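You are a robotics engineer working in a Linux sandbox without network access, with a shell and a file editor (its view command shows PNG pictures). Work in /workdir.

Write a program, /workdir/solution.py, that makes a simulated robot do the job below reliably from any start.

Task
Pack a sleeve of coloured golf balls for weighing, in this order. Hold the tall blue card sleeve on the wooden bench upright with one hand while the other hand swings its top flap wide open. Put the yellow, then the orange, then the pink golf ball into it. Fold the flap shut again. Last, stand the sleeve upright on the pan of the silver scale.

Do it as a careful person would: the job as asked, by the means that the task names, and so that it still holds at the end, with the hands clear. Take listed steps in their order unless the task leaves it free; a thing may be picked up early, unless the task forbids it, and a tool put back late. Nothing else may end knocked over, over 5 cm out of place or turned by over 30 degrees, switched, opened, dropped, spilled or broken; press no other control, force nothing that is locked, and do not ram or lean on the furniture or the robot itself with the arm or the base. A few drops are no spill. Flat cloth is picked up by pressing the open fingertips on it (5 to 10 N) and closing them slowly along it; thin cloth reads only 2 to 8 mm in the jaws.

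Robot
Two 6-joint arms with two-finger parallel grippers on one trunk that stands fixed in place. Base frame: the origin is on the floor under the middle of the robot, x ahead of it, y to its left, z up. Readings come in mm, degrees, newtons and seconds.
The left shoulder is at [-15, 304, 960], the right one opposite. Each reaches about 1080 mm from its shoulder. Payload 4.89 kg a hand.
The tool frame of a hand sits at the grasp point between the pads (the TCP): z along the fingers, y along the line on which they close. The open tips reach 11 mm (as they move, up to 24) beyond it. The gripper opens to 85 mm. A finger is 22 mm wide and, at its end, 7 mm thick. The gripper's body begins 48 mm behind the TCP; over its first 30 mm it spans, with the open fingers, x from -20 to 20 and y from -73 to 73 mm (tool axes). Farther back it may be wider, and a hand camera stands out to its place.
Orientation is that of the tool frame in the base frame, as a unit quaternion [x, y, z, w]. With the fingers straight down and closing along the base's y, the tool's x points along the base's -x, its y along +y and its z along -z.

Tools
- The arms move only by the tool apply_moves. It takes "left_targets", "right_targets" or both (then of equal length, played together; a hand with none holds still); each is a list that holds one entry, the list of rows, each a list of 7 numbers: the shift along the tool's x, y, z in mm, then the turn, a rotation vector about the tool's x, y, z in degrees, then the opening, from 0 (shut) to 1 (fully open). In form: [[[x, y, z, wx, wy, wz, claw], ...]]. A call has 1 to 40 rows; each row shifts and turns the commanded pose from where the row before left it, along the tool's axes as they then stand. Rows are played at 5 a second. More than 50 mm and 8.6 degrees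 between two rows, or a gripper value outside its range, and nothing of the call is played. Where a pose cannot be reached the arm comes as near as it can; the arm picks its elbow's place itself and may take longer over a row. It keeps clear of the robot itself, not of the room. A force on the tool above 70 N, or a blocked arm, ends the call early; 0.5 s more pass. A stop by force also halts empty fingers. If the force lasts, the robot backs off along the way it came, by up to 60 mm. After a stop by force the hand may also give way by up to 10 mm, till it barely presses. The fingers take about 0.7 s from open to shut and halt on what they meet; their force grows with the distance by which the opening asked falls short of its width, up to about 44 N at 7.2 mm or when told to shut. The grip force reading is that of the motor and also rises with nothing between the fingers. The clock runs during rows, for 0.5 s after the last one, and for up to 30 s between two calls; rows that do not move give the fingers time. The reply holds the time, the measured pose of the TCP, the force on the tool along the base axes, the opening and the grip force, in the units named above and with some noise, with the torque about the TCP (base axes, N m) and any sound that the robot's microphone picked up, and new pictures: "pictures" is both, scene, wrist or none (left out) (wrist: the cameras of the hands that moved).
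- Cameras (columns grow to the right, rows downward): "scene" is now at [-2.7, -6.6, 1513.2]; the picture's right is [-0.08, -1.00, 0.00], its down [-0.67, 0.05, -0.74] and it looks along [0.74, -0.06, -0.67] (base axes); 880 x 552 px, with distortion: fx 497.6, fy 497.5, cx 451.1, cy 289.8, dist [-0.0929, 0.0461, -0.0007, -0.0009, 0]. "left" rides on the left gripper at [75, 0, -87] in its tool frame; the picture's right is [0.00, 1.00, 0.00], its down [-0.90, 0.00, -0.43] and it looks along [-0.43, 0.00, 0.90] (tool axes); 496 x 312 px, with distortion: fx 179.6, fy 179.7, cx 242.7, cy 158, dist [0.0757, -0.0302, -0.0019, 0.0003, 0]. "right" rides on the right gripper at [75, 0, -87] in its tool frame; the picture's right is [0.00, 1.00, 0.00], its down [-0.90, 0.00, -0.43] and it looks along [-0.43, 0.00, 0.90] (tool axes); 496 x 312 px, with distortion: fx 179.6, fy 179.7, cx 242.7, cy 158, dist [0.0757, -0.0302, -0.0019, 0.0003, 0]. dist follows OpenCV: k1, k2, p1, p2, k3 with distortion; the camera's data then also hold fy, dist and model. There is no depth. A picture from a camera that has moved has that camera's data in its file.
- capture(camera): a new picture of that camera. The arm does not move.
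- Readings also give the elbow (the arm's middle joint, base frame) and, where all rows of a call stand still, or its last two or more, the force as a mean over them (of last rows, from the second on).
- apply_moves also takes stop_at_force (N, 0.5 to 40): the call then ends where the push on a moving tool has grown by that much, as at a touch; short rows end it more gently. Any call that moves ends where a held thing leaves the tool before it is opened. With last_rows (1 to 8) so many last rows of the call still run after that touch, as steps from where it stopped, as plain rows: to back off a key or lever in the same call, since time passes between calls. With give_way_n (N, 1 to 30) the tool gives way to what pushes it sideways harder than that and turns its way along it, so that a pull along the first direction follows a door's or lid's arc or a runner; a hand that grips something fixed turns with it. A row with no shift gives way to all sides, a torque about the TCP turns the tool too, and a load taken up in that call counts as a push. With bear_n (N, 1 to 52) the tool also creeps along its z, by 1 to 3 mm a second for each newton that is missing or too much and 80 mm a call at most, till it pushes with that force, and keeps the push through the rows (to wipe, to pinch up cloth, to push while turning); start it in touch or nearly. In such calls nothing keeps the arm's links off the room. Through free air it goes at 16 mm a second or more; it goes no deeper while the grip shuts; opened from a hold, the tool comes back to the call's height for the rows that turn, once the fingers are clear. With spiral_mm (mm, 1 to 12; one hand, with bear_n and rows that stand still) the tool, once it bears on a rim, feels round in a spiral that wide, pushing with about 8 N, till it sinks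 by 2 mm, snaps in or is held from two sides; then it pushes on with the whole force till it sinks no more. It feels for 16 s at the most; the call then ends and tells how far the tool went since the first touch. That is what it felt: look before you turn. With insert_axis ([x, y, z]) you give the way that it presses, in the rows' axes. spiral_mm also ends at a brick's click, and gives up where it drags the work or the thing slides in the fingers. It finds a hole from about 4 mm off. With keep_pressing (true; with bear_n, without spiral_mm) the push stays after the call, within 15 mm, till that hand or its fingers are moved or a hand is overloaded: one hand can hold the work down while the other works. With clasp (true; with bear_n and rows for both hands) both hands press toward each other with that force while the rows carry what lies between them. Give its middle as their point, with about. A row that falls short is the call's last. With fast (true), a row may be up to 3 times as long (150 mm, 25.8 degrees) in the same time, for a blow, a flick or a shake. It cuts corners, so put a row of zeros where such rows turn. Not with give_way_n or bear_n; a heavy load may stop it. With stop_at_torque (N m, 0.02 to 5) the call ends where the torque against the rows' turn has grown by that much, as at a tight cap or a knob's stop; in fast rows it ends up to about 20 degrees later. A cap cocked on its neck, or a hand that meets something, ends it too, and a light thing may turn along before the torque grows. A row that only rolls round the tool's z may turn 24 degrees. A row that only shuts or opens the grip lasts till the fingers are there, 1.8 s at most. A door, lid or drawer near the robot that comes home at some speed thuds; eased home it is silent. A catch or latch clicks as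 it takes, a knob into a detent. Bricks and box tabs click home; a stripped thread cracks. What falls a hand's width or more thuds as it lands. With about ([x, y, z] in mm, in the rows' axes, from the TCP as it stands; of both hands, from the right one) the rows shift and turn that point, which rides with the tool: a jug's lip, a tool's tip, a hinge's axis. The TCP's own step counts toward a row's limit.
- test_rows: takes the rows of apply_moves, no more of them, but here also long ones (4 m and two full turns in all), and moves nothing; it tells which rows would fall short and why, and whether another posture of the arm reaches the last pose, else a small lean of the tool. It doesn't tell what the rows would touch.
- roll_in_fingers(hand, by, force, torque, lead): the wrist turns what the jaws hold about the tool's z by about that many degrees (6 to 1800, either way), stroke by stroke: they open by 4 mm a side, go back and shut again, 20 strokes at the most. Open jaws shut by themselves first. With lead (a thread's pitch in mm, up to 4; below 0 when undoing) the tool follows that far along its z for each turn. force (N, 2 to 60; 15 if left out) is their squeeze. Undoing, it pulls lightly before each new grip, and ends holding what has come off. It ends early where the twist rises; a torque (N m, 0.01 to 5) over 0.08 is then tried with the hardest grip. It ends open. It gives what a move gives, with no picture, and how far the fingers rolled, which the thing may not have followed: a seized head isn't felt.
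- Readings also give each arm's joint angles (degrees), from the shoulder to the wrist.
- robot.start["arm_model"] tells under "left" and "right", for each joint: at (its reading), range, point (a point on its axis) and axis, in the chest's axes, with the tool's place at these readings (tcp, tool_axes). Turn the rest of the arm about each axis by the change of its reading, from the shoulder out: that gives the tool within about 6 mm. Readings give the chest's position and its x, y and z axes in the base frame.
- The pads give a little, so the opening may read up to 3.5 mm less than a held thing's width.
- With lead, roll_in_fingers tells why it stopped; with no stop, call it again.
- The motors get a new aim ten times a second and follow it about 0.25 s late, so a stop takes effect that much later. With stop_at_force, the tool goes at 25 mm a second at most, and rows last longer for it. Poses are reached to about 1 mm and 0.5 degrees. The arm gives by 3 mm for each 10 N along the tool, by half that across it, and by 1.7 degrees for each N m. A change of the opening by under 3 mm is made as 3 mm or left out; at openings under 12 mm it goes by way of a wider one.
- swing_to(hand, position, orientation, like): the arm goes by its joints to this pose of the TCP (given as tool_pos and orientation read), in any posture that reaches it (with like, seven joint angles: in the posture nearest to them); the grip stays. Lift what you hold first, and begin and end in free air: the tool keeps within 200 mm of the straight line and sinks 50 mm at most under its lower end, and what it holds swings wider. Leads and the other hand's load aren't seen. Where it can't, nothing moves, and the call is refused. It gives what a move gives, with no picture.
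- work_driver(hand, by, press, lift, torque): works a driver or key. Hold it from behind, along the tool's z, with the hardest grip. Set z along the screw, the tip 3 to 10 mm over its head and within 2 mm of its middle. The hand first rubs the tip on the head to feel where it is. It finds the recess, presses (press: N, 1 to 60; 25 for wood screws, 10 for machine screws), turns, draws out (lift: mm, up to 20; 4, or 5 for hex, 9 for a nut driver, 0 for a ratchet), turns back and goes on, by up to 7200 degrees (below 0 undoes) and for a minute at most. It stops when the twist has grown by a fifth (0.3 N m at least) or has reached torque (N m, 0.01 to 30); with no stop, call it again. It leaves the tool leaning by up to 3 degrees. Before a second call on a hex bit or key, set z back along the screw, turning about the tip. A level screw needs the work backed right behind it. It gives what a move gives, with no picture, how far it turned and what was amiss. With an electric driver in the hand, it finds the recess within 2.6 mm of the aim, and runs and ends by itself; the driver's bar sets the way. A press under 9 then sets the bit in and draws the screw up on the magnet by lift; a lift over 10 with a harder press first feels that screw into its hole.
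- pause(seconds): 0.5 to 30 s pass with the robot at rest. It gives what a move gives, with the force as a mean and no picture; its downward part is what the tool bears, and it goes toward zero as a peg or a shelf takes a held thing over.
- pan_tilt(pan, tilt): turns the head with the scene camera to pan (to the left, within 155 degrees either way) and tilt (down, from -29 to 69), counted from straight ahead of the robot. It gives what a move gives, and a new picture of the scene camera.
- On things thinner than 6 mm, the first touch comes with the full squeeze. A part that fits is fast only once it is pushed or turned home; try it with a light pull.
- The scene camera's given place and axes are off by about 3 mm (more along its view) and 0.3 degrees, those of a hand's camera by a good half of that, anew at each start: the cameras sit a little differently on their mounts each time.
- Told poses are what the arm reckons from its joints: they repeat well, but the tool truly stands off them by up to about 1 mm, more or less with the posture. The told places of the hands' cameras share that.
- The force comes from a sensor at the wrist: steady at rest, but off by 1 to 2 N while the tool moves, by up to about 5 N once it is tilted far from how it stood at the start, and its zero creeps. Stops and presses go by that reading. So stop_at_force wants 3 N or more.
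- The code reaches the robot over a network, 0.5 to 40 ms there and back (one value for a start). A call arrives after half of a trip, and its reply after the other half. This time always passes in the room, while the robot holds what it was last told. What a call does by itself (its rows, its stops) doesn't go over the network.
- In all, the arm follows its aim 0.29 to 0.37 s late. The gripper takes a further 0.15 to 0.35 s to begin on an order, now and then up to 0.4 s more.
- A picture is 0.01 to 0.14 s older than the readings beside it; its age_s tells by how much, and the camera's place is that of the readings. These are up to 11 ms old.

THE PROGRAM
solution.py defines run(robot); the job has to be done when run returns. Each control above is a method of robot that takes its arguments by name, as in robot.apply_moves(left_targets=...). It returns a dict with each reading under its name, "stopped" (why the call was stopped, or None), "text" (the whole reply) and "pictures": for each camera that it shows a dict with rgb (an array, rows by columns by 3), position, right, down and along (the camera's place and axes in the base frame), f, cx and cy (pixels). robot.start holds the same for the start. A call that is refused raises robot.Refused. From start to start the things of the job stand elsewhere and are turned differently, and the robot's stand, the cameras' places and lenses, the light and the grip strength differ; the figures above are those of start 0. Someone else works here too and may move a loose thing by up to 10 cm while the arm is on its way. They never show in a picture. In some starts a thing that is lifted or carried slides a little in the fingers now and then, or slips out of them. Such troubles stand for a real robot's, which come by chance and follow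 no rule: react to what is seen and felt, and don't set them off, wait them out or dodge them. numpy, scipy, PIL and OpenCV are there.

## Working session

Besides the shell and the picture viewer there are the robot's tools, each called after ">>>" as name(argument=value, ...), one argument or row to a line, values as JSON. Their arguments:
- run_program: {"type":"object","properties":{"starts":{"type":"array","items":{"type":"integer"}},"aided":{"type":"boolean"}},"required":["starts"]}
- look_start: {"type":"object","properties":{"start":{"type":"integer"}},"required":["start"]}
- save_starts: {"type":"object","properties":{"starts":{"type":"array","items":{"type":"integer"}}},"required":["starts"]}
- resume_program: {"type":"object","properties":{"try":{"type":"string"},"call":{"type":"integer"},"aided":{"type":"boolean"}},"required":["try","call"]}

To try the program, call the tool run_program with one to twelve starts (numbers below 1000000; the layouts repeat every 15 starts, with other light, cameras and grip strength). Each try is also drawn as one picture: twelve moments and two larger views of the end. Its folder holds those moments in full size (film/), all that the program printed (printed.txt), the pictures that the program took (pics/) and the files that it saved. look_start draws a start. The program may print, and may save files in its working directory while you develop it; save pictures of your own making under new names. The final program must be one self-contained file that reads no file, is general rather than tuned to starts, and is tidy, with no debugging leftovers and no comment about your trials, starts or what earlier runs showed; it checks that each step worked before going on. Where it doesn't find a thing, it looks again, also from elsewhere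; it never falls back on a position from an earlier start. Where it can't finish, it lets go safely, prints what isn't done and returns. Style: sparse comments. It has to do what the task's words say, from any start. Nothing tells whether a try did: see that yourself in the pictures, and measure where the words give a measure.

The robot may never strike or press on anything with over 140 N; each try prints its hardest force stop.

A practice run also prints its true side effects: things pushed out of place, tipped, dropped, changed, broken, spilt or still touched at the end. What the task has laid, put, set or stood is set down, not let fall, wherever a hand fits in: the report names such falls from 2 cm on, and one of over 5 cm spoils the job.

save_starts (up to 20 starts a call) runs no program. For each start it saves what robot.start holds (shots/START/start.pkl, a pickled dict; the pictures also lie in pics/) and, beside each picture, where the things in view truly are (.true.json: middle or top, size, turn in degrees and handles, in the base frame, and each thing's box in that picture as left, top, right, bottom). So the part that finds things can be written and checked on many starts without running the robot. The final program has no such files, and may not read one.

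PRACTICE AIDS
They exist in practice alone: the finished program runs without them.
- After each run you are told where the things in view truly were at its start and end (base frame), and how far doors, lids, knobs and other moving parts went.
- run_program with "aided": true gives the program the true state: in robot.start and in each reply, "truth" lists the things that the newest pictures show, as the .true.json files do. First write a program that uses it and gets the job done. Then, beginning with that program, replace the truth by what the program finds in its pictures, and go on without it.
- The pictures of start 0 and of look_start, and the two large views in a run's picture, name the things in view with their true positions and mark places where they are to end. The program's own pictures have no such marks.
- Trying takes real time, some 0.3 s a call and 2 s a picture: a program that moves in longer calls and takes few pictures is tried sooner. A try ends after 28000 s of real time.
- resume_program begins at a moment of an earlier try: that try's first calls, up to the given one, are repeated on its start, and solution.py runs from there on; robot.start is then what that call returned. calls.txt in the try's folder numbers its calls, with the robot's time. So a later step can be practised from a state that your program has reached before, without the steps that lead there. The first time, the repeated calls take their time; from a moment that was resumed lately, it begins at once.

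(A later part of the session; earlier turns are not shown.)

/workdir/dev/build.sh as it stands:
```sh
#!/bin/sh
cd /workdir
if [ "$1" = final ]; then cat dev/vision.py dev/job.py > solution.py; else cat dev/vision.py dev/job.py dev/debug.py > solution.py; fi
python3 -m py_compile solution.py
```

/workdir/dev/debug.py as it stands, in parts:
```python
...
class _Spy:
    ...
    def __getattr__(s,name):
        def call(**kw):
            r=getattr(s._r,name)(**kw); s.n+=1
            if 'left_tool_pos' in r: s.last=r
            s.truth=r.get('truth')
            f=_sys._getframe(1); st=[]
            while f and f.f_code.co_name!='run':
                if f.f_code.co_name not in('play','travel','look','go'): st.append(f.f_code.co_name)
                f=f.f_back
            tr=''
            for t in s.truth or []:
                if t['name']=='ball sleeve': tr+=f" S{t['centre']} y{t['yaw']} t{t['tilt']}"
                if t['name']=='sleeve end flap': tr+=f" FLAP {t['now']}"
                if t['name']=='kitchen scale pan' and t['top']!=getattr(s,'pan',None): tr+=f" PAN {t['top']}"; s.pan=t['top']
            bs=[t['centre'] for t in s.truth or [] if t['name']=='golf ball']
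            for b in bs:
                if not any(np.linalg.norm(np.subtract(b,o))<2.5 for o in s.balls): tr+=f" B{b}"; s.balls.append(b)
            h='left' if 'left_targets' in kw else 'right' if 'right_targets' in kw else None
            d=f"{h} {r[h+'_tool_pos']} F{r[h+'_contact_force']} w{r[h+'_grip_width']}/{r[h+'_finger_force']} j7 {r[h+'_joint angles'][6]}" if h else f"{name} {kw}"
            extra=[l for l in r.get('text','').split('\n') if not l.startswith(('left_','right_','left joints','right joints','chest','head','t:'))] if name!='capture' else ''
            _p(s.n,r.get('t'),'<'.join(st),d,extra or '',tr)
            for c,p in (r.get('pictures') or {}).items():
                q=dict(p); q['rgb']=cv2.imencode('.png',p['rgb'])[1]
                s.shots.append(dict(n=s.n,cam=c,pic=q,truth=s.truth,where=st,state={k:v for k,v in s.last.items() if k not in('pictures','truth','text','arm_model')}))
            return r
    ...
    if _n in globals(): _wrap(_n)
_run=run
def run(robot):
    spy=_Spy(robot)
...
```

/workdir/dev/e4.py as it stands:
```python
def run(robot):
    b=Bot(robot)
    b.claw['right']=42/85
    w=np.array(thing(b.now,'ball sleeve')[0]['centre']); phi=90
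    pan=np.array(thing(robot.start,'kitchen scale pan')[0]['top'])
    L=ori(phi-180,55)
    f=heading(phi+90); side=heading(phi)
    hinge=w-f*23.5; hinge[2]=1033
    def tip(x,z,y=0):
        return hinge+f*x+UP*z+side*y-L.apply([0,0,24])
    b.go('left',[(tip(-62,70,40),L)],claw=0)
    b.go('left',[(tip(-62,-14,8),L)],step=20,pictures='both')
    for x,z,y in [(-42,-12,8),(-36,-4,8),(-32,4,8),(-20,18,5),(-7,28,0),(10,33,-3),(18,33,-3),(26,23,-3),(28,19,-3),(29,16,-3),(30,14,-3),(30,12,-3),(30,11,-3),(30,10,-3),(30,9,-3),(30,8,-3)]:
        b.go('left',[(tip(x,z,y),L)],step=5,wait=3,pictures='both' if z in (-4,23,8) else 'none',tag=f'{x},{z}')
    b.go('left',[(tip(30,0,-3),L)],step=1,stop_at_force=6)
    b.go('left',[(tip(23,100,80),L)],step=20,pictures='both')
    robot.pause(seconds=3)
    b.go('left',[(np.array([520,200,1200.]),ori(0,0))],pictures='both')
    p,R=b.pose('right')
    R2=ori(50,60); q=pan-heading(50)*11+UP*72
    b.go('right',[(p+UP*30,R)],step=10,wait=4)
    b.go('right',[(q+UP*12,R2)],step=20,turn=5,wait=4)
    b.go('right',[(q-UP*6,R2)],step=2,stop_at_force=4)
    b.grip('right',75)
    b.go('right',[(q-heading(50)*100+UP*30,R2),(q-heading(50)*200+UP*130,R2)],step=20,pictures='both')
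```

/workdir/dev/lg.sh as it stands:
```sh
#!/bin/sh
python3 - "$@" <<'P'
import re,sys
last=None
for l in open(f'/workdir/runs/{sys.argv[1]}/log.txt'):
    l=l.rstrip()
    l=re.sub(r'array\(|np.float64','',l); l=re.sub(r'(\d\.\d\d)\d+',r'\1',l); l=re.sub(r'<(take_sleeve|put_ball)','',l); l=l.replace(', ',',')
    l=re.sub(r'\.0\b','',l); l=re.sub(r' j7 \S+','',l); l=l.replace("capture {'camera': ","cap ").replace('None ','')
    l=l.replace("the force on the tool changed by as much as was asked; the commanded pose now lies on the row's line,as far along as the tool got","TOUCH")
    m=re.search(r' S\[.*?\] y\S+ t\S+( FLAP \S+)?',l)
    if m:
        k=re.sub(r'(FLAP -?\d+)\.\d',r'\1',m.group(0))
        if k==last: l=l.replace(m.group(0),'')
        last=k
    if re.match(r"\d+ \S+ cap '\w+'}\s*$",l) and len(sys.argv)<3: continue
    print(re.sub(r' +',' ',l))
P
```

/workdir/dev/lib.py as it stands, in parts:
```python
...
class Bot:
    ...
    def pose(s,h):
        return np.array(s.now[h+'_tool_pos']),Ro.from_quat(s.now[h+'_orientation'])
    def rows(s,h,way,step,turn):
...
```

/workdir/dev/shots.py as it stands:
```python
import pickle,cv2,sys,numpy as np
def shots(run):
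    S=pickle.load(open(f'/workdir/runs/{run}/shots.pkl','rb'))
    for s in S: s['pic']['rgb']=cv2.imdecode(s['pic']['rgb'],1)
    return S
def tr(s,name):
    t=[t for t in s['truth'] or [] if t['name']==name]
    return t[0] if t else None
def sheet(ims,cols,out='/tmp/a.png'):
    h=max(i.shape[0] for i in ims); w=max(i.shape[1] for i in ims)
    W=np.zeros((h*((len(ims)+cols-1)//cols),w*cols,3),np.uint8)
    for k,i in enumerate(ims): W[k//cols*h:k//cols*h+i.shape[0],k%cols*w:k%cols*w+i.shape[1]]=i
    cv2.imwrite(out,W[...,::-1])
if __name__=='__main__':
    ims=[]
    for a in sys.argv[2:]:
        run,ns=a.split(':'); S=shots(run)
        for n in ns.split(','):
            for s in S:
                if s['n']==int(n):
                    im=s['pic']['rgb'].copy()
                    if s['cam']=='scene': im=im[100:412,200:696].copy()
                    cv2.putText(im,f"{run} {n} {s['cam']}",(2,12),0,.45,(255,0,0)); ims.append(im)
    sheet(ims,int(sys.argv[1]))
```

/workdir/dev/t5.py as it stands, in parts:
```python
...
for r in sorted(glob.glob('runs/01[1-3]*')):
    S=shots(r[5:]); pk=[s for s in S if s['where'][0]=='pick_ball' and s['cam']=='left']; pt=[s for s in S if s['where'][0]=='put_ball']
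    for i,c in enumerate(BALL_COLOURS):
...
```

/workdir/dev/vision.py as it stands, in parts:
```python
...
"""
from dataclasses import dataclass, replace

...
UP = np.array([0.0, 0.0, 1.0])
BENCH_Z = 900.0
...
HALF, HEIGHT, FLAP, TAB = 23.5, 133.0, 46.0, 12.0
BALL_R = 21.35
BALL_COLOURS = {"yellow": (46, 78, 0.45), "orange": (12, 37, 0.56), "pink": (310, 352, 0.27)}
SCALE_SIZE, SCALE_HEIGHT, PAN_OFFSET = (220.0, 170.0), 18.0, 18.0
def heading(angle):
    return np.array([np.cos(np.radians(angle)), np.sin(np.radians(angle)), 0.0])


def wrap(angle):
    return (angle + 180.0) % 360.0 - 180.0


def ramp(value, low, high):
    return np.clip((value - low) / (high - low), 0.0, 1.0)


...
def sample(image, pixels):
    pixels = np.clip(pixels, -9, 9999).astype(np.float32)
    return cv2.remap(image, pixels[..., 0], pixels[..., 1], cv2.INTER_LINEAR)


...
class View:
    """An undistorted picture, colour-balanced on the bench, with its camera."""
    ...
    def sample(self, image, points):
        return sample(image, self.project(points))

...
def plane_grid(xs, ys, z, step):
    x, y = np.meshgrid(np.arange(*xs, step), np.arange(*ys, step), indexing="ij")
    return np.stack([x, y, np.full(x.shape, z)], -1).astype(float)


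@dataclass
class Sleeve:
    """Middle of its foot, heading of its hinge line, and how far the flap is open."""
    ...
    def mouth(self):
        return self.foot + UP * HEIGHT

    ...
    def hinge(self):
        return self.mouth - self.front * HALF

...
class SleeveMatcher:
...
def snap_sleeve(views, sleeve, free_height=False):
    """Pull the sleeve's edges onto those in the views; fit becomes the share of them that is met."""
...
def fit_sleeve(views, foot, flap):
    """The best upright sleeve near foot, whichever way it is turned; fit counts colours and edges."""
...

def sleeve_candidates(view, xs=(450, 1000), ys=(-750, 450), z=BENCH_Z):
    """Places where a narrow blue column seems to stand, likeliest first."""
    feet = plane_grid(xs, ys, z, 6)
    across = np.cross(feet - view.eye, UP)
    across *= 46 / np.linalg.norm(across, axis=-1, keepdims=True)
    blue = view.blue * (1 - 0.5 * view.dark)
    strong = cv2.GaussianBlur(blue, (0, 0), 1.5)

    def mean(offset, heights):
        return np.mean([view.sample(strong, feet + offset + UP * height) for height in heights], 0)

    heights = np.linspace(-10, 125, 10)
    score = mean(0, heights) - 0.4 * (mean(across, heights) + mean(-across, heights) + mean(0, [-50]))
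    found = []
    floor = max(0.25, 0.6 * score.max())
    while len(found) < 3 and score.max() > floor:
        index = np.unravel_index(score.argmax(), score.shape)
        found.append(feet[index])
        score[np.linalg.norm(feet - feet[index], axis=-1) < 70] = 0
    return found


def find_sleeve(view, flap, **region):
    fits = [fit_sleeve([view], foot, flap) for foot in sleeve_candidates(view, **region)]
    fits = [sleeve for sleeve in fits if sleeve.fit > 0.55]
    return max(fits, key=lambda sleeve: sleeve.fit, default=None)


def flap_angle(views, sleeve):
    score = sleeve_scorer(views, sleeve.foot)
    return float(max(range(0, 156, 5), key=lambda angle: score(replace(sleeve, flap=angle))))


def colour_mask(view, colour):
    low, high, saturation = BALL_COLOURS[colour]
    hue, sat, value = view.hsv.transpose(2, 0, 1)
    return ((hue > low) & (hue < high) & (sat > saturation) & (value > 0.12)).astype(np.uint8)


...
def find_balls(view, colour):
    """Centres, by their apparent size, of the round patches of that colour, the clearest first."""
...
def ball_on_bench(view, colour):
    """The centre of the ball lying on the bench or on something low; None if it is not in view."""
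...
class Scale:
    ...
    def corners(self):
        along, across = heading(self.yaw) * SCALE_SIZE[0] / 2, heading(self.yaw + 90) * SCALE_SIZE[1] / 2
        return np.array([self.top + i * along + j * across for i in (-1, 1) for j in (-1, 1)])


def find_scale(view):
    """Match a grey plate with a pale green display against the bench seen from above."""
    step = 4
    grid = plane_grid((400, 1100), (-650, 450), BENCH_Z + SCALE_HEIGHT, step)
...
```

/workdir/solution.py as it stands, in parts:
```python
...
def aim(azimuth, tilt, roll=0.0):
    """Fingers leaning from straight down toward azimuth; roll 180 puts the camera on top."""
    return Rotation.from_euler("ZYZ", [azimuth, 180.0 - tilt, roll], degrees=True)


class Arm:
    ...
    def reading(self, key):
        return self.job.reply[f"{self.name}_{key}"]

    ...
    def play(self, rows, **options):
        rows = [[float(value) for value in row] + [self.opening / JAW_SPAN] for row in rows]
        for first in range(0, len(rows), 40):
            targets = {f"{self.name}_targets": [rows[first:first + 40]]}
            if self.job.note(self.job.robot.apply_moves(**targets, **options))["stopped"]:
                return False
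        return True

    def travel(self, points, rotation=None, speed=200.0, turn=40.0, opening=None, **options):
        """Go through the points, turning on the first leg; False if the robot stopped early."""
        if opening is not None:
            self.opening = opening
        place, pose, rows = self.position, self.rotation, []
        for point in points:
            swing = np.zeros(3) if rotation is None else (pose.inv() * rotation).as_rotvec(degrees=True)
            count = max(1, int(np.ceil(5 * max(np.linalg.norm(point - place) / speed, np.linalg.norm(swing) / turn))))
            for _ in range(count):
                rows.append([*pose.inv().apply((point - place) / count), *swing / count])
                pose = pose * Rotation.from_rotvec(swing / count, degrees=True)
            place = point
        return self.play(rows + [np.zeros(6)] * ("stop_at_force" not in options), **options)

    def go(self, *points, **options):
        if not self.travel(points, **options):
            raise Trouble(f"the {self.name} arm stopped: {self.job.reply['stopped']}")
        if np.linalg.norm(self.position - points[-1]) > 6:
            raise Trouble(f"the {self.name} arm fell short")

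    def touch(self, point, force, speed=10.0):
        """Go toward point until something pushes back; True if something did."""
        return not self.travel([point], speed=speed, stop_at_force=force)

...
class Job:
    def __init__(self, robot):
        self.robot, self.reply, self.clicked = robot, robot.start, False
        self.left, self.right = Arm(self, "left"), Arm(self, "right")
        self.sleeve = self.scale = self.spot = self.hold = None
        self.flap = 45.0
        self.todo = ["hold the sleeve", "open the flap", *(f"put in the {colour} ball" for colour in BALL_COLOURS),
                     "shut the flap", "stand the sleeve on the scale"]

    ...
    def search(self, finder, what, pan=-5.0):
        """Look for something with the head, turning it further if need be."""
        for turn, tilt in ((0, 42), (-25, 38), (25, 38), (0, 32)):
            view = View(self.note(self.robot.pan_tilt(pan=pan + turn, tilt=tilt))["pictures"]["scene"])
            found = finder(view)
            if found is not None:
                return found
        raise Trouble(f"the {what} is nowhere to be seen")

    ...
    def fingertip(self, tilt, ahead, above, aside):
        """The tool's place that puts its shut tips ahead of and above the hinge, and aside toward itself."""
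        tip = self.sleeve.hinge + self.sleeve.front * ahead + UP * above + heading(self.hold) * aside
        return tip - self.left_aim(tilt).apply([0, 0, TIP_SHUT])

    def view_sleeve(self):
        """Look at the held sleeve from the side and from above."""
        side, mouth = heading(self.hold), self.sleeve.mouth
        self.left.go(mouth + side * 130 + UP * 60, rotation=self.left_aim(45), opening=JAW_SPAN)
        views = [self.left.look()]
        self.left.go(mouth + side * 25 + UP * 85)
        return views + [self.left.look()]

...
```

```bash
cd /workdir; dev/lg.sh 013_start16 | grep -E 'right \[' | cut -c1-190 | sed -n '5,30p'; dev/lg.sh 014_start59 | grep -E 'right \[' | cut -c1-150 | tail -9
```

```text
12 19.3 jaws<grasp_sleeve right [626.9,-303.3,973.3] F[0.3,-1.6,1.5] w46/12.7 S[635,-296,967] y-50 t0 FLAP 44.7
13 20.3 carry_sleeve right [626.8,-303.1,980.7] F[0.8,-1.2,0.9] w46/13.8 S[635,-296,974] y-50 t0 FLAP 44.7
15 21.9 carry_sleeve right [585.5,-303.7,981.3] F[1.5,-1.1,1] w46/13.1 S[593,-297,975] y-50 t0 FLAP 44.7
16 25.1 carry_sleeve right [585.6,-223.5,981.3] F[2.2,-0.4,1.7] w46/13.2 S[584,-213,974] y8 t0 FLAP 44.7 B[721,128,935]
18 27 touch<carry_sleeve right [585.2,-223.5,973.8] F[2.6,0,2.8] w46/13.8 ["stopped in row 7 (right hand): TOUCH"] S[584,-213,967] y8 t0 FLAP 44.6
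19 28.3 jaws<release_sleeve right [585.2,-223.5,973.8] F[2.6,-0.2,2] w53.9/0.1 S[584,-213,966] y8 t0 FLAP 44.6
20 29.5 jaws<release_sleeve right [585.2,-223.5,973.8] F[2.9,-0.2,2.3] w85.1/0.1 
21 32.4 release_sleeve right [603.1,-352.7,1123.4] F[2,-0.1,1.1] w85.1/0.1 
23 38.7 grasp_sleeve right [512.7,-224,1115.2] F[0.1,-0.8,-0.1] w85.1/0 
25 41.2 grasp_sleeve right [488.8,-227.8,1028.1] F[-0.5,-1.8,0.4] w85.1/0.1 
27 43.6 grasp_sleeve right [574.3,-216.2,972.3] F[-1,-1.7,0.4] w85.1/0 
29 45.1 jaws<grasp_sleeve right [574.2,-216.2,972.3] F[-1.1,-1.8,0.6] w54.3/0 
30 46.4 jaws<grasp_sleeve right [574.2,-216.2,972.3] F[-1.1,-1.5,0.6] w46/13.6 S[585,-214,967] y8 t0 FLAP 44.5
31 47.5 carry_sleeve right [574.2,-216.4,981.1] F[-0.6,-1.9,-0.5] w46/13.4 S[585,-214,975] y8 t0 FLAP 44.5
33 52.2 carry_sleeve right [584.7,-224.2,980.9] F[2.6,-0.1,1.5] w46/13.2 S[583,-213,970] y98 t1 FLAP 44.4
35 53.5 touch<carry_sleeve right [585.8,-224.1,977.8] F[2.1,0.2,2.7] w46/13.6 ["stopped in row 4 (right hand): TOUCH"] S[585,-213,967] y98 t1 FLAP 44.4
116 163.4 carry_sleeve<weigh right [585.2,-223.9,1003.3] F[2.4,0.4,-0.5] w46.9/16.6 S[584,-213,992] y98 t1 FLAP -0
118 166.7 carry_sleeve<weigh right [708.5,-80,1001.9] F[0.7,-0.7,0.1] w46.9/16.4 S[713,-70,991] y60 t1 FLAP -0
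120 168.5 touch<carry_sleeve<weigh right [708.5,-79.7,995.5] F[1.7,-0.4,2.2] w46.9/16.3 ["stopped in row 6 (right hand): TOUCH"] S[714,-70,985] y60 t1 FLAP -0
121 169.7 jaws<release_sleeve<weigh right [708.5,-79.7,995.5] F[1.7,-0.5,1.9] w53.9/0 S[714,-69,984] y60 t0 FLAP -0
122 171.2 jaws<release_sleeve<weigh right [708.5,-79.7,995.5] F[1.3,-0.8,1.6] w85.1/0.1 
123 174.1 release_sleeve<weigh right [643.2,-191.5,1145.9] F[1.7,-0.3,1.5] w85.1/0 
13 19.9 carry_sleeve right [644.3,-353.5,981] F[-1.9,0.5,-4.5] w45.6/18.5
15 24.2 carry_sleeve right [677.8,-271.9,980.4] F[-2.5,-2.2,-5.4] w45.6/19.2
17 26.1 touch<carry_sleeve right [677.5,-271.9,972.8] F[-2.1,-1.6,-3.9] w45.6/19.2 ["stopped in row 6 (right hand): TOUCH"]
98 137.9 carry_sleeve<weigh right [677.6,-271.7,1003.3] F[-1.8,-1.6,-7.7] w46.7/23.1
100 141.4 carry_sleeve<weigh right [804.2,-128.3,1003] F[-2.5,-1.1,-7.3] w46.7/23.3
102 143.2 touch<carry_sleeve<weigh right [804.6,-128.3,996.4] F[-1.9,-0.8,-5.3] w46.7/23.3 ["stopped in row 6 (right hand): TOUCH"]
103 144.4 jaws<release_sleeve<weigh right [804.7,-128.3,996.4] F[-2.4,-0.8,-5] w54/0
104 145.9 jaws<release_sleeve<weigh right [804.6,-128.3,996.4] F[-2.1,-0.8,-4.9] w84.8/0
105 148.7 release_sleeve<weigh right [739.4,-239.2,1146.4] F[-2,-0.6,-6.1] w84.8/0
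```

```bash
cd /workdir; python3 - <<'E'
import sys; sys.path.insert(0,'dev')
from shots import *
ims=[]
for r in ['013_start16','014_start59','013_start13','012_start3']:
    S=[s for s in shots(r) if s['where'][0]=='carry_sleeve'][-4:]
    for s in S: ims.append(s['pic']['rgb'][:180,90:400])
sheet(ims,4)
E
```

```text
(no output)
```

View /tmp/a.png

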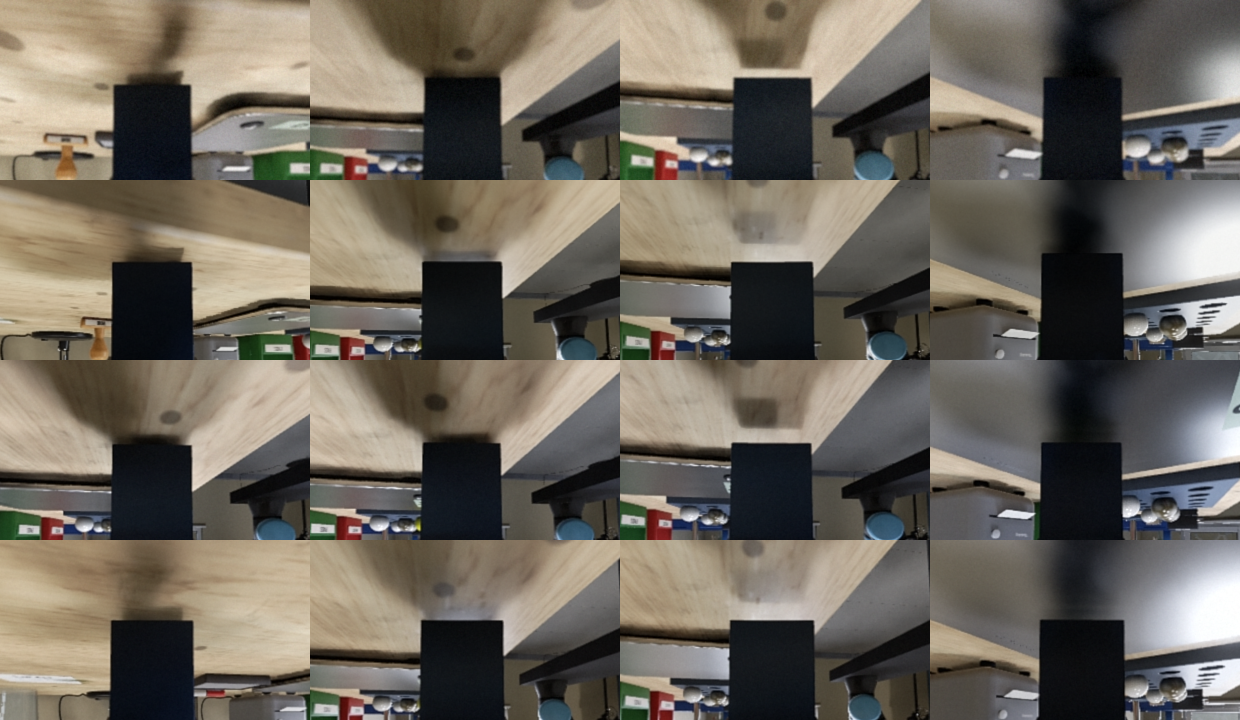

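```bash
cd /workdir; cp dev/job.py dev/job_v1.py; cp dev/vision.py dev/vision_v1.py; python3 - <<'E'
s=open('dev/vision.py').read()
s=s.replace('''def sleeve_candidates(view, xs=(450, 1000), ys=(-750, 450), z=BENCH_Z):
    """Places where a narrow blue column seems to stand, likeliest first."""
    feet = plane_grid(xs, ys, z, 6)
''','''def sleeve_candidates(view, feet):
    """Those of feet on which a narrow blue column seems to stand, likeliest first."""
''')
s=s.replace('''def find_sleeve(view, flap, **region):
    fits = [fit_sleeve([view], foot, flap) for foot in sleeve_candidates(view, **region)]
''','''def find_sleeve(view, feet, flap):
    fits = [fit_sleeve([view], foot, flap) for foot in sleeve_candidates(view, feet)]
''')
s=s.replace('''def colour_mask(view, colour):''','''def foot_level(view, sleeve, azimuth):
    """The height at which the sleeve's face toward a camera heading azimuth ends below."""
    heights = np.arange(20.0, -45.0, -1.0)
    edge = sleeve.foot - heading(azimuth) * HALF + np.outer([-18, -15, 15, 18], heading(azimuth + 90))
    card = view.sample(np.maximum(view.blue, view.dark), edge[:, None] + heights[:, None] * UP).mean(0)
    return sleeve.foot[2] + heights[np.cumsum(card - 0.5).argmax()]


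def colour_mask(view, colour):''')
s=s.replace('''@dataclass
class Scale:''','''def ball_at_mouth(view, sleeve, colour):
    """Seen from above, whether that ball lies in the light at the top of the sleeve."""
    x, y, z = sleeve.mouth
    patch = plane_grid((x - 10, x + 11), (y - 10, y + 11), z - 10, 2)
    return view.sample(colour_mask(view, colour) * ramp(view.hsv[..., 2], 0.22, 0.32), patch).mean() > 0.5


@dataclass
class Scale:''')
s=s.replace('''for i in (-1, 1) for j in (-1, 1)])
''','''for i in (-1, 1) for j in (-1, 1)])

    def covers(self, points, margin):
        local = (points - self.top) @ np.array([heading(self.yaw), heading(self.yaw + 90)]).T
        return (np.abs(local) < np.array(SCALE_SIZE) / 2 + margin).all(-1)
''')
s=s.replace('''def ramp(value, low, high):''','''def apart(first, second):
    """The distance between two points as seen from above."""
    return float(np.linalg.norm((first - second)[:2]))


def ramp(value, low, high):''')
open('dev/vision.py','w').write(s)
E
cat > dev/job.py <<'E'


# ---------------------------------------------------------------- moving

JAW_SPAN, TIP_SHUT = 85.0, 24.0
HOLD_TILT, HOLD_HEIGHT, HOLD_SHORT = 60.0, 73.0, 11.0
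HOLD_OPENINGS, HOLD_FORCE = (45.2, 44.4, 43.6), 5.0
FETCH_HEADING, WORK_HEADING, WEIGH_HEADING = 30.0, 98.0, 60.0
BALL_DEPTH, BALL_APPROACH, BALL_SQUEEZE = 9.0, 68.0, 34.0
SAFE_Z = BENCH_Z + 230


class Trouble(Exception):
    """A step did not work, but may on another try."""


class Stuck(Exception):
    """The job can't go on."""


def aim(azimuth, tilt, roll=0.0):
    """Fingers leaning from straight down toward azimuth; roll 180 puts the camera on top."""
    return Rotation.from_euler("ZYZ", [azimuth, 180.0 - tilt, roll], degrees=True)


def at_height(point, z):
    return np.array([point[0], point[1], z])


def square_to(angle, yaw):
    """Of the four headings that are square to yaw, the nearest to angle."""
    return angle + wrap(4 * (yaw - angle)) / 4


class Arm:
    def __init__(self, job, name, rest, rest_rotation):
        self.job, self.name = job, name
        self.rest, self.rest_rotation = np.array(rest), rest_rotation
        self.opening = min(self.width, JAW_SPAN)

    def reading(self, key):
        return self.job.reply[f"{self.name}_{key}"]

    @property
    def position(self):
        return np.array(self.reading("tool_pos"), float)

    @property
    def width(self):
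        return float(self.reading("grip_width"))

    @property
    def squeeze(self):
        return float(self.reading("finger_force"))

    def holds(self, size):
        return abs(self.width - size) < 3.0 and self.squeeze > 2.0

    def play(self, rows, **options):
        rows = [[float(value) for value in row] + [self.opening / JAW_SPAN] for row in rows]
        for first in range(0, len(rows), 40):
            targets = {f"{self.name}_targets": [rows[first:first + 40]]}
            if self.job.note(self.job.robot.apply_moves(**targets, **options))["stopped"]:
                return False
        return True

    def travel(self, points, rotation=None, speed=200.0, turn=40.0, opening=None, **options):
        """Go through the points, turning on the first leg; False if the robot stopped early."""
        if opening is not None:
            self.opening = opening
        place, pose, rows = self.position, Rotation.from_quat(self.reading("orientation")), []
        for point in points:
            swing = np.zeros(3) if rotation is None else (pose.inv() * rotation).as_rotvec(degrees=True)
            seconds = max(np.linalg.norm(point - place) / speed, np.linalg.norm(swing) / turn)
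            count = max(1, int(np.ceil(5 * seconds)))
            for _ in range(count):
                rows.append([*pose.inv().apply((point - place) / count), *swing / count])
                pose = pose * Rotation.from_rotvec(swing / count, degrees=True)
            place = point
        return self.play(rows + [np.zeros(6)] * ("stop_at_force" not in options), **options)

    def go(self, *points, **options):
        if not self.travel(points, **options):
            raise Trouble(f"the {self.name} arm {self.job.reply['stopped']}")
        if np.linalg.norm(self.position - points[-1]) > 6:
            raise Trouble(f"the {self.name} arm fell short")

    def touch(self, point, force, speed=10.0):
        """Go toward point until something pushes back; True if something did."""
        return not self.travel([point], speed=speed, stop_at_force=force)

    def jaws(self, opening):
        self.opening = opening
        self.play([np.zeros(6)] * 2)

    def rise(self):
        if self.position[2] < SAFE_Z - 30:
            self.go(at_height(self.position, SAFE_Z), speed=120)

    def park(self):
        if np.linalg.norm(self.position - self.rest) > 10:
            self.rise()
            self.go(self.rest, rotation=self.rest_rotation, speed=240, opening=JAW_SPAN)

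    def look(self):
        return self.job.look(self.name)


# ---------------------------------------------------------------- the job

class Job:
    def __init__(self, robot):
        self.robot, self.reply, self.clicked = robot, robot.start, False
        self.left = Arm(self, "left", (400.0, 470.0, 1230.0), aim(-90, 0, 180))
        self.right = Arm(self, "right", (400.0, -560.0, 1200.0), aim(FETCH_HEADING, 20))
        self.sleeve = self.scale = self.spot = self.hold = self.ball_place = None
        self.flap, self.pick_headings = 45.0, cycle((-90, -180, -135, -45))
        self.pick_heading = next(self.pick_headings)
        self.todo = [
            ("hold the sleeve upright", self.take_sleeve),
            ("swing the flap open", self.open_flap),
            *((f"put in the {colour} ball", partial(self.put_ball, colour)) for colour in BALL_COLOURS),
            ("fold the flap shut", self.shut_flap),
            ("stand the sleeve on the scale", self.weigh)]

    def note(self, reply):
        self.reply = reply
        self.clicked |= "click" in reply["text"]
        return reply

    def look(self, camera):
        return View(self.robot.capture(camera=camera)["pictures"][camera])

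    def search(self, finder, what, clear=None):
        """Look for something with the head; if need be, clear the view and turn the head further."""
        for index, (pan, tilt) in enumerate(((-5, 42), (-5, 42), (-30, 38), (22, 38), (-5, 32))):
            if index == 1 and clear:
                clear()
            found = finder(View(self.note(self.robot.pan_tilt(pan=pan, tilt=tilt))["pictures"]["scene"]))
            if found is not None:
                return found
        raise Trouble(f"the {what} is nowhere to be seen")

    def clear_view(self):
        self.left.park()
        if self.hold is None:
            self.right.park()

    def survey(self):
        """Find the scale and, beside it at the bench's front, a spot that both hands reach."""
        self.left.park()
        self.scale = self.search(find_scale, "scale", self.clear_view)
        y = self.scale.corners[:, 1].min() - 58
        edge = self.search(partial(find_bench_edge, y=y), "bench's edge", self.clear_view)
        self.spot = np.array([edge + 58, y, BENCH_Z])

    # the sleeve, in the right hand

    def standing_sleeve(self, view, around=None):
        xs, ys = ((450, 1000), (-750, 450)) if around is None else around[:2, None] + [-140, 140]
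        feet = plane_grid(xs, ys, BENCH_Z, 6)
        feet[self.scale.covers(feet, -15), 2] += SCALE_HEIGHT
        return find_sleeve(view, feet, self.flap)

    def hover_over_sleeve(self):
        """Bring the hand above the sleeve, following it if it has moved; gives it and the view of it."""
        sleeve = self.search(self.standing_sleeve, "sleeve", self.clear_view)
        azimuth = square_to(FETCH_HEADING, sleeve.yaw)
        for _ in range(3):
            self.right.go(sleeve.foot - heading(azimuth) * 80 + UP * 215, rotation=aim(azimuth, 20), opening=JAW_SPAN)
            view = self.right.look()
            seen = self.standing_sleeve(view, sleeve.foot)
            if seen is None:
                break
            if apart(seen.foot, sleeve.foot) < 25 and abs(square_to(azimuth, seen.yaw) - azimuth) < 10:
                return seen, square_to(azimuth, seen.yaw), view
            sleeve, azimuth = seen, square_to(FETCH_HEADING, seen.yaw)
        raise Trouble("lost sight of the sleeve")

    def still_there(self, sleeve):
        view = self.right.look()
        seen = snap_sleeve([view], sleeve)
        if seen.fit < 0.55 or apart(seen.foot, sleeve.foot) > 8:
            raise Trouble("the sleeve is no longer where it was")
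        return view

    def hold_point(self, foot, azimuth):
        return foot + UP * HOLD_HEIGHT - heading(azimuth) * HOLD_SHORT

    def holding(self):
        return self.hold is not None and self.right.holds(2 * HALF)

    def squeeze_sleeve(self):
        """Grip no harder than needed: pinched card jams the balls and keeps a dent."""
        for opening in HOLD_OPENINGS:
            self.right.jaws(51)
            self.right.jaws(opening)
            if self.right.squeeze > HOLD_FORCE:
                break
        if not self.holding():
            raise Trouble("the jaws did not get the sleeve")

    def grip_sleeve(self):
        arm = self.right
        self.release_sleeve()
        sleeve, azimuth, above = self.hover_over_sleeve()
        self.hold = azimuth
        arm.go(self.hold_point(sleeve.foot, azimuth) - heading(azimuth) * 85 + UP * 55, rotation=aim(azimuth, HOLD_TILT))
        sleeve = snap_sleeve([above, self.still_there(sleeve)], sleeve)
        self.hold = azimuth = square_to(azimuth, sleeve.yaw)
        point = self.hold_point(sleeve.foot, azimuth)
        arm.go(point - heading(azimuth) * 55 + UP * 20, point, rotation=aim(azimuth, HOLD_TILT), speed=70)
        self.still_there(sleeve)
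        self.squeeze_sleeve()
        self.sleeve = sleeve

    def lift_sleeve(self, z):
        """Raise the sleeve's foot to z, making up for what it slides in the jaws."""
        arm, start = self.right, self.sleeve.foot
        arm.go(arm.position + UP * (z - start[2]), speed=50)
        self.sleeve = replace(self.sleeve, foot=at_height(start, z))
        level = foot_level(arm.look(), self.sleeve, self.hold)
        if not self.holding():
            raise Trouble("the sleeve slipped out")
        if level < z - 3:
            arm.go(arm.position + UP * (z - max(level, start[2])), speed=50)

    def shift_sleeve(self, foot, azimuth):
        arm = self.right
        arm.go(at_height(self.hold_point(foot, azimuth), arm.position[2]), rotation=aim(azimuth, HOLD_TILT),
               speed=80, turn=25)
        self.sleeve = replace(self.sleeve, foot=at_height(foot, self.sleeve.foot[2]),
                              yaw=wrap(self.sleeve.yaw + azimuth - self.hold))
        self.hold = azimuth
        if not self.holding():
            raise Trouble("the sleeve slipped out")

    def stand_sleeve(self, z):
        arm = self.right
        if not arm.touch(arm.position - UP * (self.sleeve.foot[2] - z + 10), 3.0):
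            raise Trouble("nothing bore the sleeve")
        self.sleeve = replace(self.sleeve, foot=at_height(self.sleeve.foot, z))

    def release_sleeve(self, standing=False):
        """Set the sleeve down if it may be aloft, and back the open hand away from it."""
        if self.hold is None:
            return
        arm = self.right
        if self.holding() and not standing:
            arm.touch(at_height(arm.position, BENCH_Z + HOLD_HEIGHT - 8), 3.0)
        arm.jaws(54)
        arm.jaws(JAW_SPAN)
        back, point = -heading(self.hold), arm.position
        self.hold = None
        arm.go(point + back * 55 + UP * 20, point + back * 130 + UP * 150, speed=120)

    def bring_sleeve(self):
        self.grip_sleeve()
        crossing = self.scale.covers(np.linspace(self.sleeve.foot, self.spot, 30), 36).any()
        self.lift_sleeve(BENCH_Z + 10 + SCALE_HEIGHT * crossing)
        self.shift_sleeve(self.spot, WORK_HEADING)
        self.stand_sleeve(BENCH_Z)

    def hinge_along_hand(self):
        return abs(heading(self.sleeve.yaw) @ heading(self.hold)) > 0.7

    def take_sleeve(self):
        """Hold the sleeve on the work spot by its front and back, which leaves the flap's way free."""
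        self.release_sleeve()
        self.survey()
        self.bring_sleeve()
        if not self.hinge_along_hand():
            self.release_sleeve(standing=True)
            self.bring_sleeve()
        self.right.jaws(51)
        self.right.go(self.hold_point(self.spot, self.hold), speed=30)
        self.squeeze_sleeve()
        self.measure_sleeve()

    # the flap and the balls, with the left hand

    def left_aim(self, tilt):
        return aim(self.hold - 180, tilt, 180)

    def beside_mouth(self, aside, above):
        return self.sleeve.mouth + heading(self.hold) * aside + UP * above

    def view_sleeve(self):
        """Look at the held sleeve from the side and from above."""
        views = []
        for aside, above in ((130, 60), (25, 85)):
            self.left.go(self.beside_mouth(aside, above), rotation=self.left_aim(45), opening=JAW_SPAN)
            views.append(self.left.look())
        return views

    def measure_sleeve(self):
        """The jaws centre and square the sleeve; the camera tells how deep it sits and where its hinge is."""
        along = heading(self.hold)
        held = at_height(self.right.position + along * HOLD_SHORT, BENCH_Z)
        seen = fit_sleeve(self.view_sleeve(), held, self.flap)
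        self.sleeve = replace(seen, foot=held + along * (along @ (seen.foot - held)), yaw=square_to(seen.yaw, self.hold))
        if seen.fit < 0.55 or apart(seen.foot, held) > 12 or not self.hinge_along_hand():
            self.left.park()
            self.release_sleeve()
            raise Trouble("the sleeve does not sit well in the jaws")

    def keep_hold(self):
        self.left.rise()
        if not self.holding():
            self.return_ball()
            self.take_sleeve()

    def fingertip(self, tilt, ahead, above, aside):
        """The tool's place that puts its shut tips ahead of and above the hinge, and aside toward itself."""
        tip = self.beside_mouth(aside, above) + self.sleeve.front * (ahead - HALF)
        return tip - self.left_aim(tilt).apply([0, 0, TIP_SHUT])

    def open_flap(self):
        """Slide the shut fingertips in under the flap and sweep it over its hinge."""
        arm = self.left
        self.keep_hold()
        arm.go(self.fingertip(45, 64, 60, -3), rotation=self.left_aim(45), opening=0)
        path = ((64, 15), (47, 15), (35, 18), (20, 22), (5, 24), (-5, 24), (-12, 21), (-15.5, 19.5))
        arm.travel([self.fingertip(45, ahead, above, -3) for ahead, above in path], speed=25, stop_at_force=6.0)
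        arm.go(arm.position + self.sleeve.front * 12 + UP * 20, self.fingertip(45, 20, 70, 30), speed=100)
        self.flap = flap_angle(self.view_sleeve(), self.sleeve)
        if self.flap < 130 or not self.holding():
            self.measure_sleeve()
            raise Trouble("the flap is not wide open")

    def hover_over_ball(self, colour, ball):
        """Come down over the ball, following it if it has moved; None if the hand's camera finds none."""
        arm, height = self.left, 140
        for _ in range(6):
            arm.go(ball + UP * height, rotation=aim(self.pick_heading, 0, 180), opening=BALL_APPROACH)
            seen = ball_on_bench(arm.look(), colour)
            if seen is None or (height < 100 and apart(seen, ball) < 8):
                return seen
            height = 60 if apart(seen, ball) < 25 else 140
            if apart(seen, ball) >= 25:
                arm.go(ball + UP * height)
            ball = seen
        return None

    def pick_ball(self, colour):
        arm = self.left
        ball = self.search(partial(ball_on_bench, colour=colour), f"{colour} ball", self.clear_view)
        ball = self.hover_over_ball(colour, ball)
        if ball is None:
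            arm.park()
            raise Trouble(f"lost sight of the {colour} ball")
        arm.go(ball + UP * 35)
        arm.touch(ball + UP * BALL_DEPTH, 5.0, speed=25)
        if arm.position[2] > ball[2] + BALL_DEPTH + 4:
            self.pick_heading = next(self.pick_headings)
            raise Trouble(f"something is in the way beside the {colour} ball")
        seen = ball_on_bench(arm.look(), colour)
        if seen is None or apart(seen, arm.position) > 9:
            raise Trouble(f"the {colour} ball is no longer where it was")
        arm.jaws(BALL_SQUEEZE)
        if not arm.holds(2 * BALL_R):
            arm.jaws(BALL_APPROACH)
            raise Trouble(f"the jaws did not get the {colour} ball")
        self.ball_place = arm.position

    def return_ball(self):
        """Set a ball that is still in the jaws down where it was taken."""
        arm = self.left
        if arm.holds(2 * BALL_R):
            arm.rise()
            arm.go(self.ball_place + UP * 60, self.ball_place + UP * 15, rotation=aim(self.pick_heading, 0, 180), speed=120)
            arm.touch(self.ball_place - UP * 10, 3.0)
            arm.jaws(BALL_APPROACH)

    def drop_ball(self, colour):
        """Carry the ball low to the sleeve and let it go with its underside in the mouth."""
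        arm = self.left
        low = max(arm.position[2], BENCH_Z + 44) + 48
        arm.go(at_height(arm.position, low), speed=100)
        arm.go(at_height(self.beside_mouth(110, 0), low), self.beside_mouth(75, 55), rotation=self.left_aim(35), speed=110)
        seen = [ball for ball in find_balls(arm.look(), colour) if np.linalg.norm(ball - arm.position) < 22]
        if not seen or not arm.holds(2 * BALL_R):
            raise Trouble(f"the {colour} ball is not in the jaws")
        aside = (arm.position - seen[0]) @ heading(self.hold)
        arm.go(self.beside_mouth(aside, 50), speed=70)
        arm.touch(self.beside_mouth(aside, 29), 4.0, speed=25)
        if not arm.holds(2 * BALL_R):
            raise Trouble(f"the {colour} ball slipped out")
        if arm.position[2] > self.sleeve.mouth[2] + 35:
            raise Trouble("the sleeve's mouth is not free")
        arm.jaws(51)
        arm.go(self.beside_mouth(aside, 50), speed=70)

    def ball_on_top(self, colour):
        self.left.go(self.beside_mouth(10, 70), rotation=self.left_aim(35), opening=JAW_SPAN)
        return ball_at_mouth(self.left.look(), self.sleeve, colour)

    def put_ball(self, colour):
        self.keep_hold()
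        if not self.left.holds(2 * BALL_R):
            self.pick_ball(colour)
        self.drop_ball(colour)
        last = colour == list(BALL_COLOURS)[-1]
        on_top = self.ball_on_top(colour)
        if on_top and not last:
            self.squeeze_sleeve()
            if self.ball_on_top(colour):
                raise Stuck(f"the {colour} ball is jammed in the sleeve")
        self.left.go(self.beside_mouth(110, 90))
        if not on_top:
            stray = ball_on_bench(self.look("scene"), colour)
            if stray is not None and self.hover_over_ball(colour, stray) is not None:
                raise Trouble(f"the {colour} ball missed the sleeve")
            if last:
                raise Stuck("the sleeve is not full")

    def shut_flap(self):
        """Lift the flap from behind with the shut fingertips, fold it forward and press it home."""
        arm = self.left
        self.keep_hold()
        self.clicked = False
        arm.go(self.fingertip(55, -62, 70, 40), rotation=self.left_aim(55), opening=0)
        arm.go(self.fingertip(55, -62, -14, 8), speed=100)
        path = ((-42, -12, 8), (-32, 4, 8), (-20, 18, 5), (-7, 29, 0), (12, 34, -3), (20, 32, -3), (28, 22, -3))
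        if arm.travel([self.fingertip(55, *point) for point in path], speed=25, stop_at_force=6.0):
            arm.touch(self.fingertip(55, 30, 4, -3), 3.0, speed=7)
        arm.go(arm.position + heading(self.hold) * 45 + UP * 20, self.fingertip(55, 24, 70, 50), speed=100)
        self.flap = flap_angle(self.view_sleeve(), self.sleeve)
        if self.flap > (20 if self.clicked else 5):
            self.measure_sleeve()
            raise Trouble("the flap is not shut")
        self.flap = 0.0

    def weigh(self):
        self.left.park()
        if not self.holding() or self.sleeve.foot[2] != BENCH_Z:
            self.grip_sleeve()
        self.scale = self.search(find_scale, "scale")
        self.lift_sleeve(self.scale.top[2] + 15)
        for _ in range(3):
            self.shift_sleeve(self.scale.pan, WEIGH_HEADING)
            scale = find_scale(self.look("scene"))
            if scale is None or apart(scale.top, self.scale.top) < 20:
                break
            self.scale = scale
        self.stand_sleeve(self.scale.top[2])
        self.release_sleeve(standing=True)
        self.scale = self.search(find_scale, "scale", self.clear_view)
        sleeve = self.search(partial(self.standing_sleeve, around=self.sleeve.foot), "sleeve", self.clear_view)
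        if apart(sleeve.foot, self.scale.pan) > 35:
            raise Trouble("the sleeve is not on the middle of the pan")

    def attempt(self, step, tries=5):
        for _ in range(tries):
            try:
                return step()
            except (Trouble, self.robot.Refused) as trouble:
                print(trouble)
        raise Stuck(f"no luck in {tries} tries")

    def let_go(self):
        for action in (self.return_ball, self.left.park, self.release_sleeve):
            try:
                action()
            except (Trouble, self.robot.Refused) as trouble:
                print(trouble)

    def run(self):
        try:
            while self.todo:
                self.attempt(self.todo[0][1])
                self.todo.pop(0)
        except Stuck as reason:
            self.let_go()
            print(f"{reason}; not done: {', '.join(name for name, _ in self.todo)}")


def run(robot):
    Job(robot).run()
E
sed -i 's/^from dataclasses import dataclass, replace$/from dataclasses import dataclass, replace\nfrom functools import partial\nfrom itertools import cycle/' dev/vision.py
python3 - <<'E'
s=open('/workdir/dev/debug.py').read()
import re
s=re.sub(r"for _n in \(.*\):","for _n in ('find_sleeve','flap_angle','ball_on_bench','find_scale','find_bench_edge','foot_level','ball_at_mouth'):",s)
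s=s.replace("not in('play','travel','look','go')","not in('play','travel','look','go','attempt')")
s=s.replace("'<'.join(st)","'<'.join(st[:2])")
s=s.replace("_run=run\n","""_print=print
def print(*a,**k):
    _print(*a,**k)
    if 'file' not in k: _print('!!!',*a,file=_log,flush=True)
_run=run
""")
open('/workdir/dev/debug.py','w').write(s)
E
cat > dev/t6.py <<'E'
import sys,glob; sys.path.insert(0,'dev')
from shots import *
exec(open('dev/vision.py').read())
from scipy.spatial.transform import Rotation as Ro
np.set_printoptions(precision=1,suppress=True,linewidth=200)
E={}
def add(k,v): E.setdefault(k,[]).append(v)
cols=list(BALL_COLOURS)
for r in sorted(glob.glob('runs/01[1-4]*')):
    S=shots(r[5:])
    for s in S:
        st=s['state']; z=Ro.from_quat(st['right_orientation']).apply([0,0,1]); az=np.degrees(np.arctan2(z[1],z[0])); foot=np.array(st['right_tool_pos'])+heading(az)*11-UP*73
        if s['where'][0]=='carry_sleeve':
            l=foot_level(View(s['pic']),Sleeve(foot,az),az); add('level'+(' pan' if foot[0]>690 and foot[2]>920 else ''),l-foot[2])
    pt=[s for s in S if s['where'][0]=='put_ball'][2::3]
    for s,c in zip(pt,cols):
        st=s['state']; foot=np.array(st['right_tool_pos'])+heading(98)*11; foot[2]=900; v=View(s['pic']); x,y,z=foot+UP*133
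        add('mouth '+c,100*v.sample(colour_mask(v,c)*ramp(v.hsv[...,2],.22,.32),plane_grid((x-10,x+11),(y-10,y+11),z-10,2)).mean())
        add('fp wrist '+c,ball_on_bench(v,c) is not None)
    sc=[s for s in S if s['cam']=='scene'][-4:]
    for k,s in enumerate(sc):
        v=View(s['pic'])
        for c in cols[:k+1]:
            if '64' not in r: add('fp scene '+c,ball_on_bench(v,c) is not None)
    g=[s for s in S if s['where'][0]=='grasp_sleeve'][:3]; t=tr(g[0],'ball sleeve')
    if t:
        true=Sleeve(np.array([*t['centre'][:2],900.]),t['yaw'])
        for nm,s in (('near',g[1]),('close',g[2])):
            v=View(s['pic'])
            for d in (10,15,25,40,80):
                for a in range(0,360,45):
                    h=replace(true,foot=true.foot+heading(true.yaw+a)*d); q=snap_sleeve([v],h); add(f'{nm} accept {d}',q.fit>.55 and apart(q.foot,h.foot)<8)
for k,v in E.items():
    v=np.array(v,float); print(k,len(v),'mean %.2f'%v.mean(),np.sort(v)[[0,1,2,-3,-2,-1]])
E
python3 dev/t6.py; dev/build.sh
```

```text
level 72 mean 0.47 [-3. -2. -1.  2.  3.  3.]
level pan 22 mean -2.68 [-44. -10.  -5.   1.   2.   2.]
mouth yellow 23 mean 4.26 [ 0.   0.   0.   0.   0.  97.9]
fp wrist yellow 23 mean 0.00 [0. 0. 0. 0. 0. 0.]
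mouth orange 23 mean 0.00 [0. 0. 0. 0. 0. 0.]
fp wrist orange 23 mean 0.78 [0. 0. 0. 1. 1. 1.]
mouth pink 23 mean 94.64 [ 34.4  89.6  91.9  99.9 100.  100. ]
fp wrist pink 23 mean 0.04 [0. 0. 0. 0. 0. 1.]
fp scene yellow 88 mean 0.00 [0. 0. 0. 0. 0. 0.]
fp scene orange 66 mean 0.11 [0. 0. 0. 1. 1. 1.]
fp scene pink 44 mean 0.00 [0. 0. 0. 0. 0. 0.]
near accept 10 136 mean 0.26 [0. 0. 0. 1. 1. 1.]
near accept 15 136 mean 0.04 [0. 0. 0. 1. 1. 1.]
near accept 25 136 mean 0.01 [0. 0. 0. 0. 0. 1.]
near accept 40 136 mean 0.01 [0. 0. 0. 0. 1. 1.]
near accept 80 136 mean 0.04 [0. 0. 0. 1. 1. 1.]
close accept 10 136 mean 0.12 [0. 0. 0. 1. 1. 1.]
close accept 15 136 mean 0.01 [0. 0. 0. 0. 0. 1.]
close accept 25 136 mean 0.01 [0. 0. 0. 0. 0. 1.]
close accept 40 136 mean 0.00 [0. 0. 0. 0. 0. 0.]
close accept 80 136 mean 0.01 [0. 0. 0. 0. 0. 1.]
```

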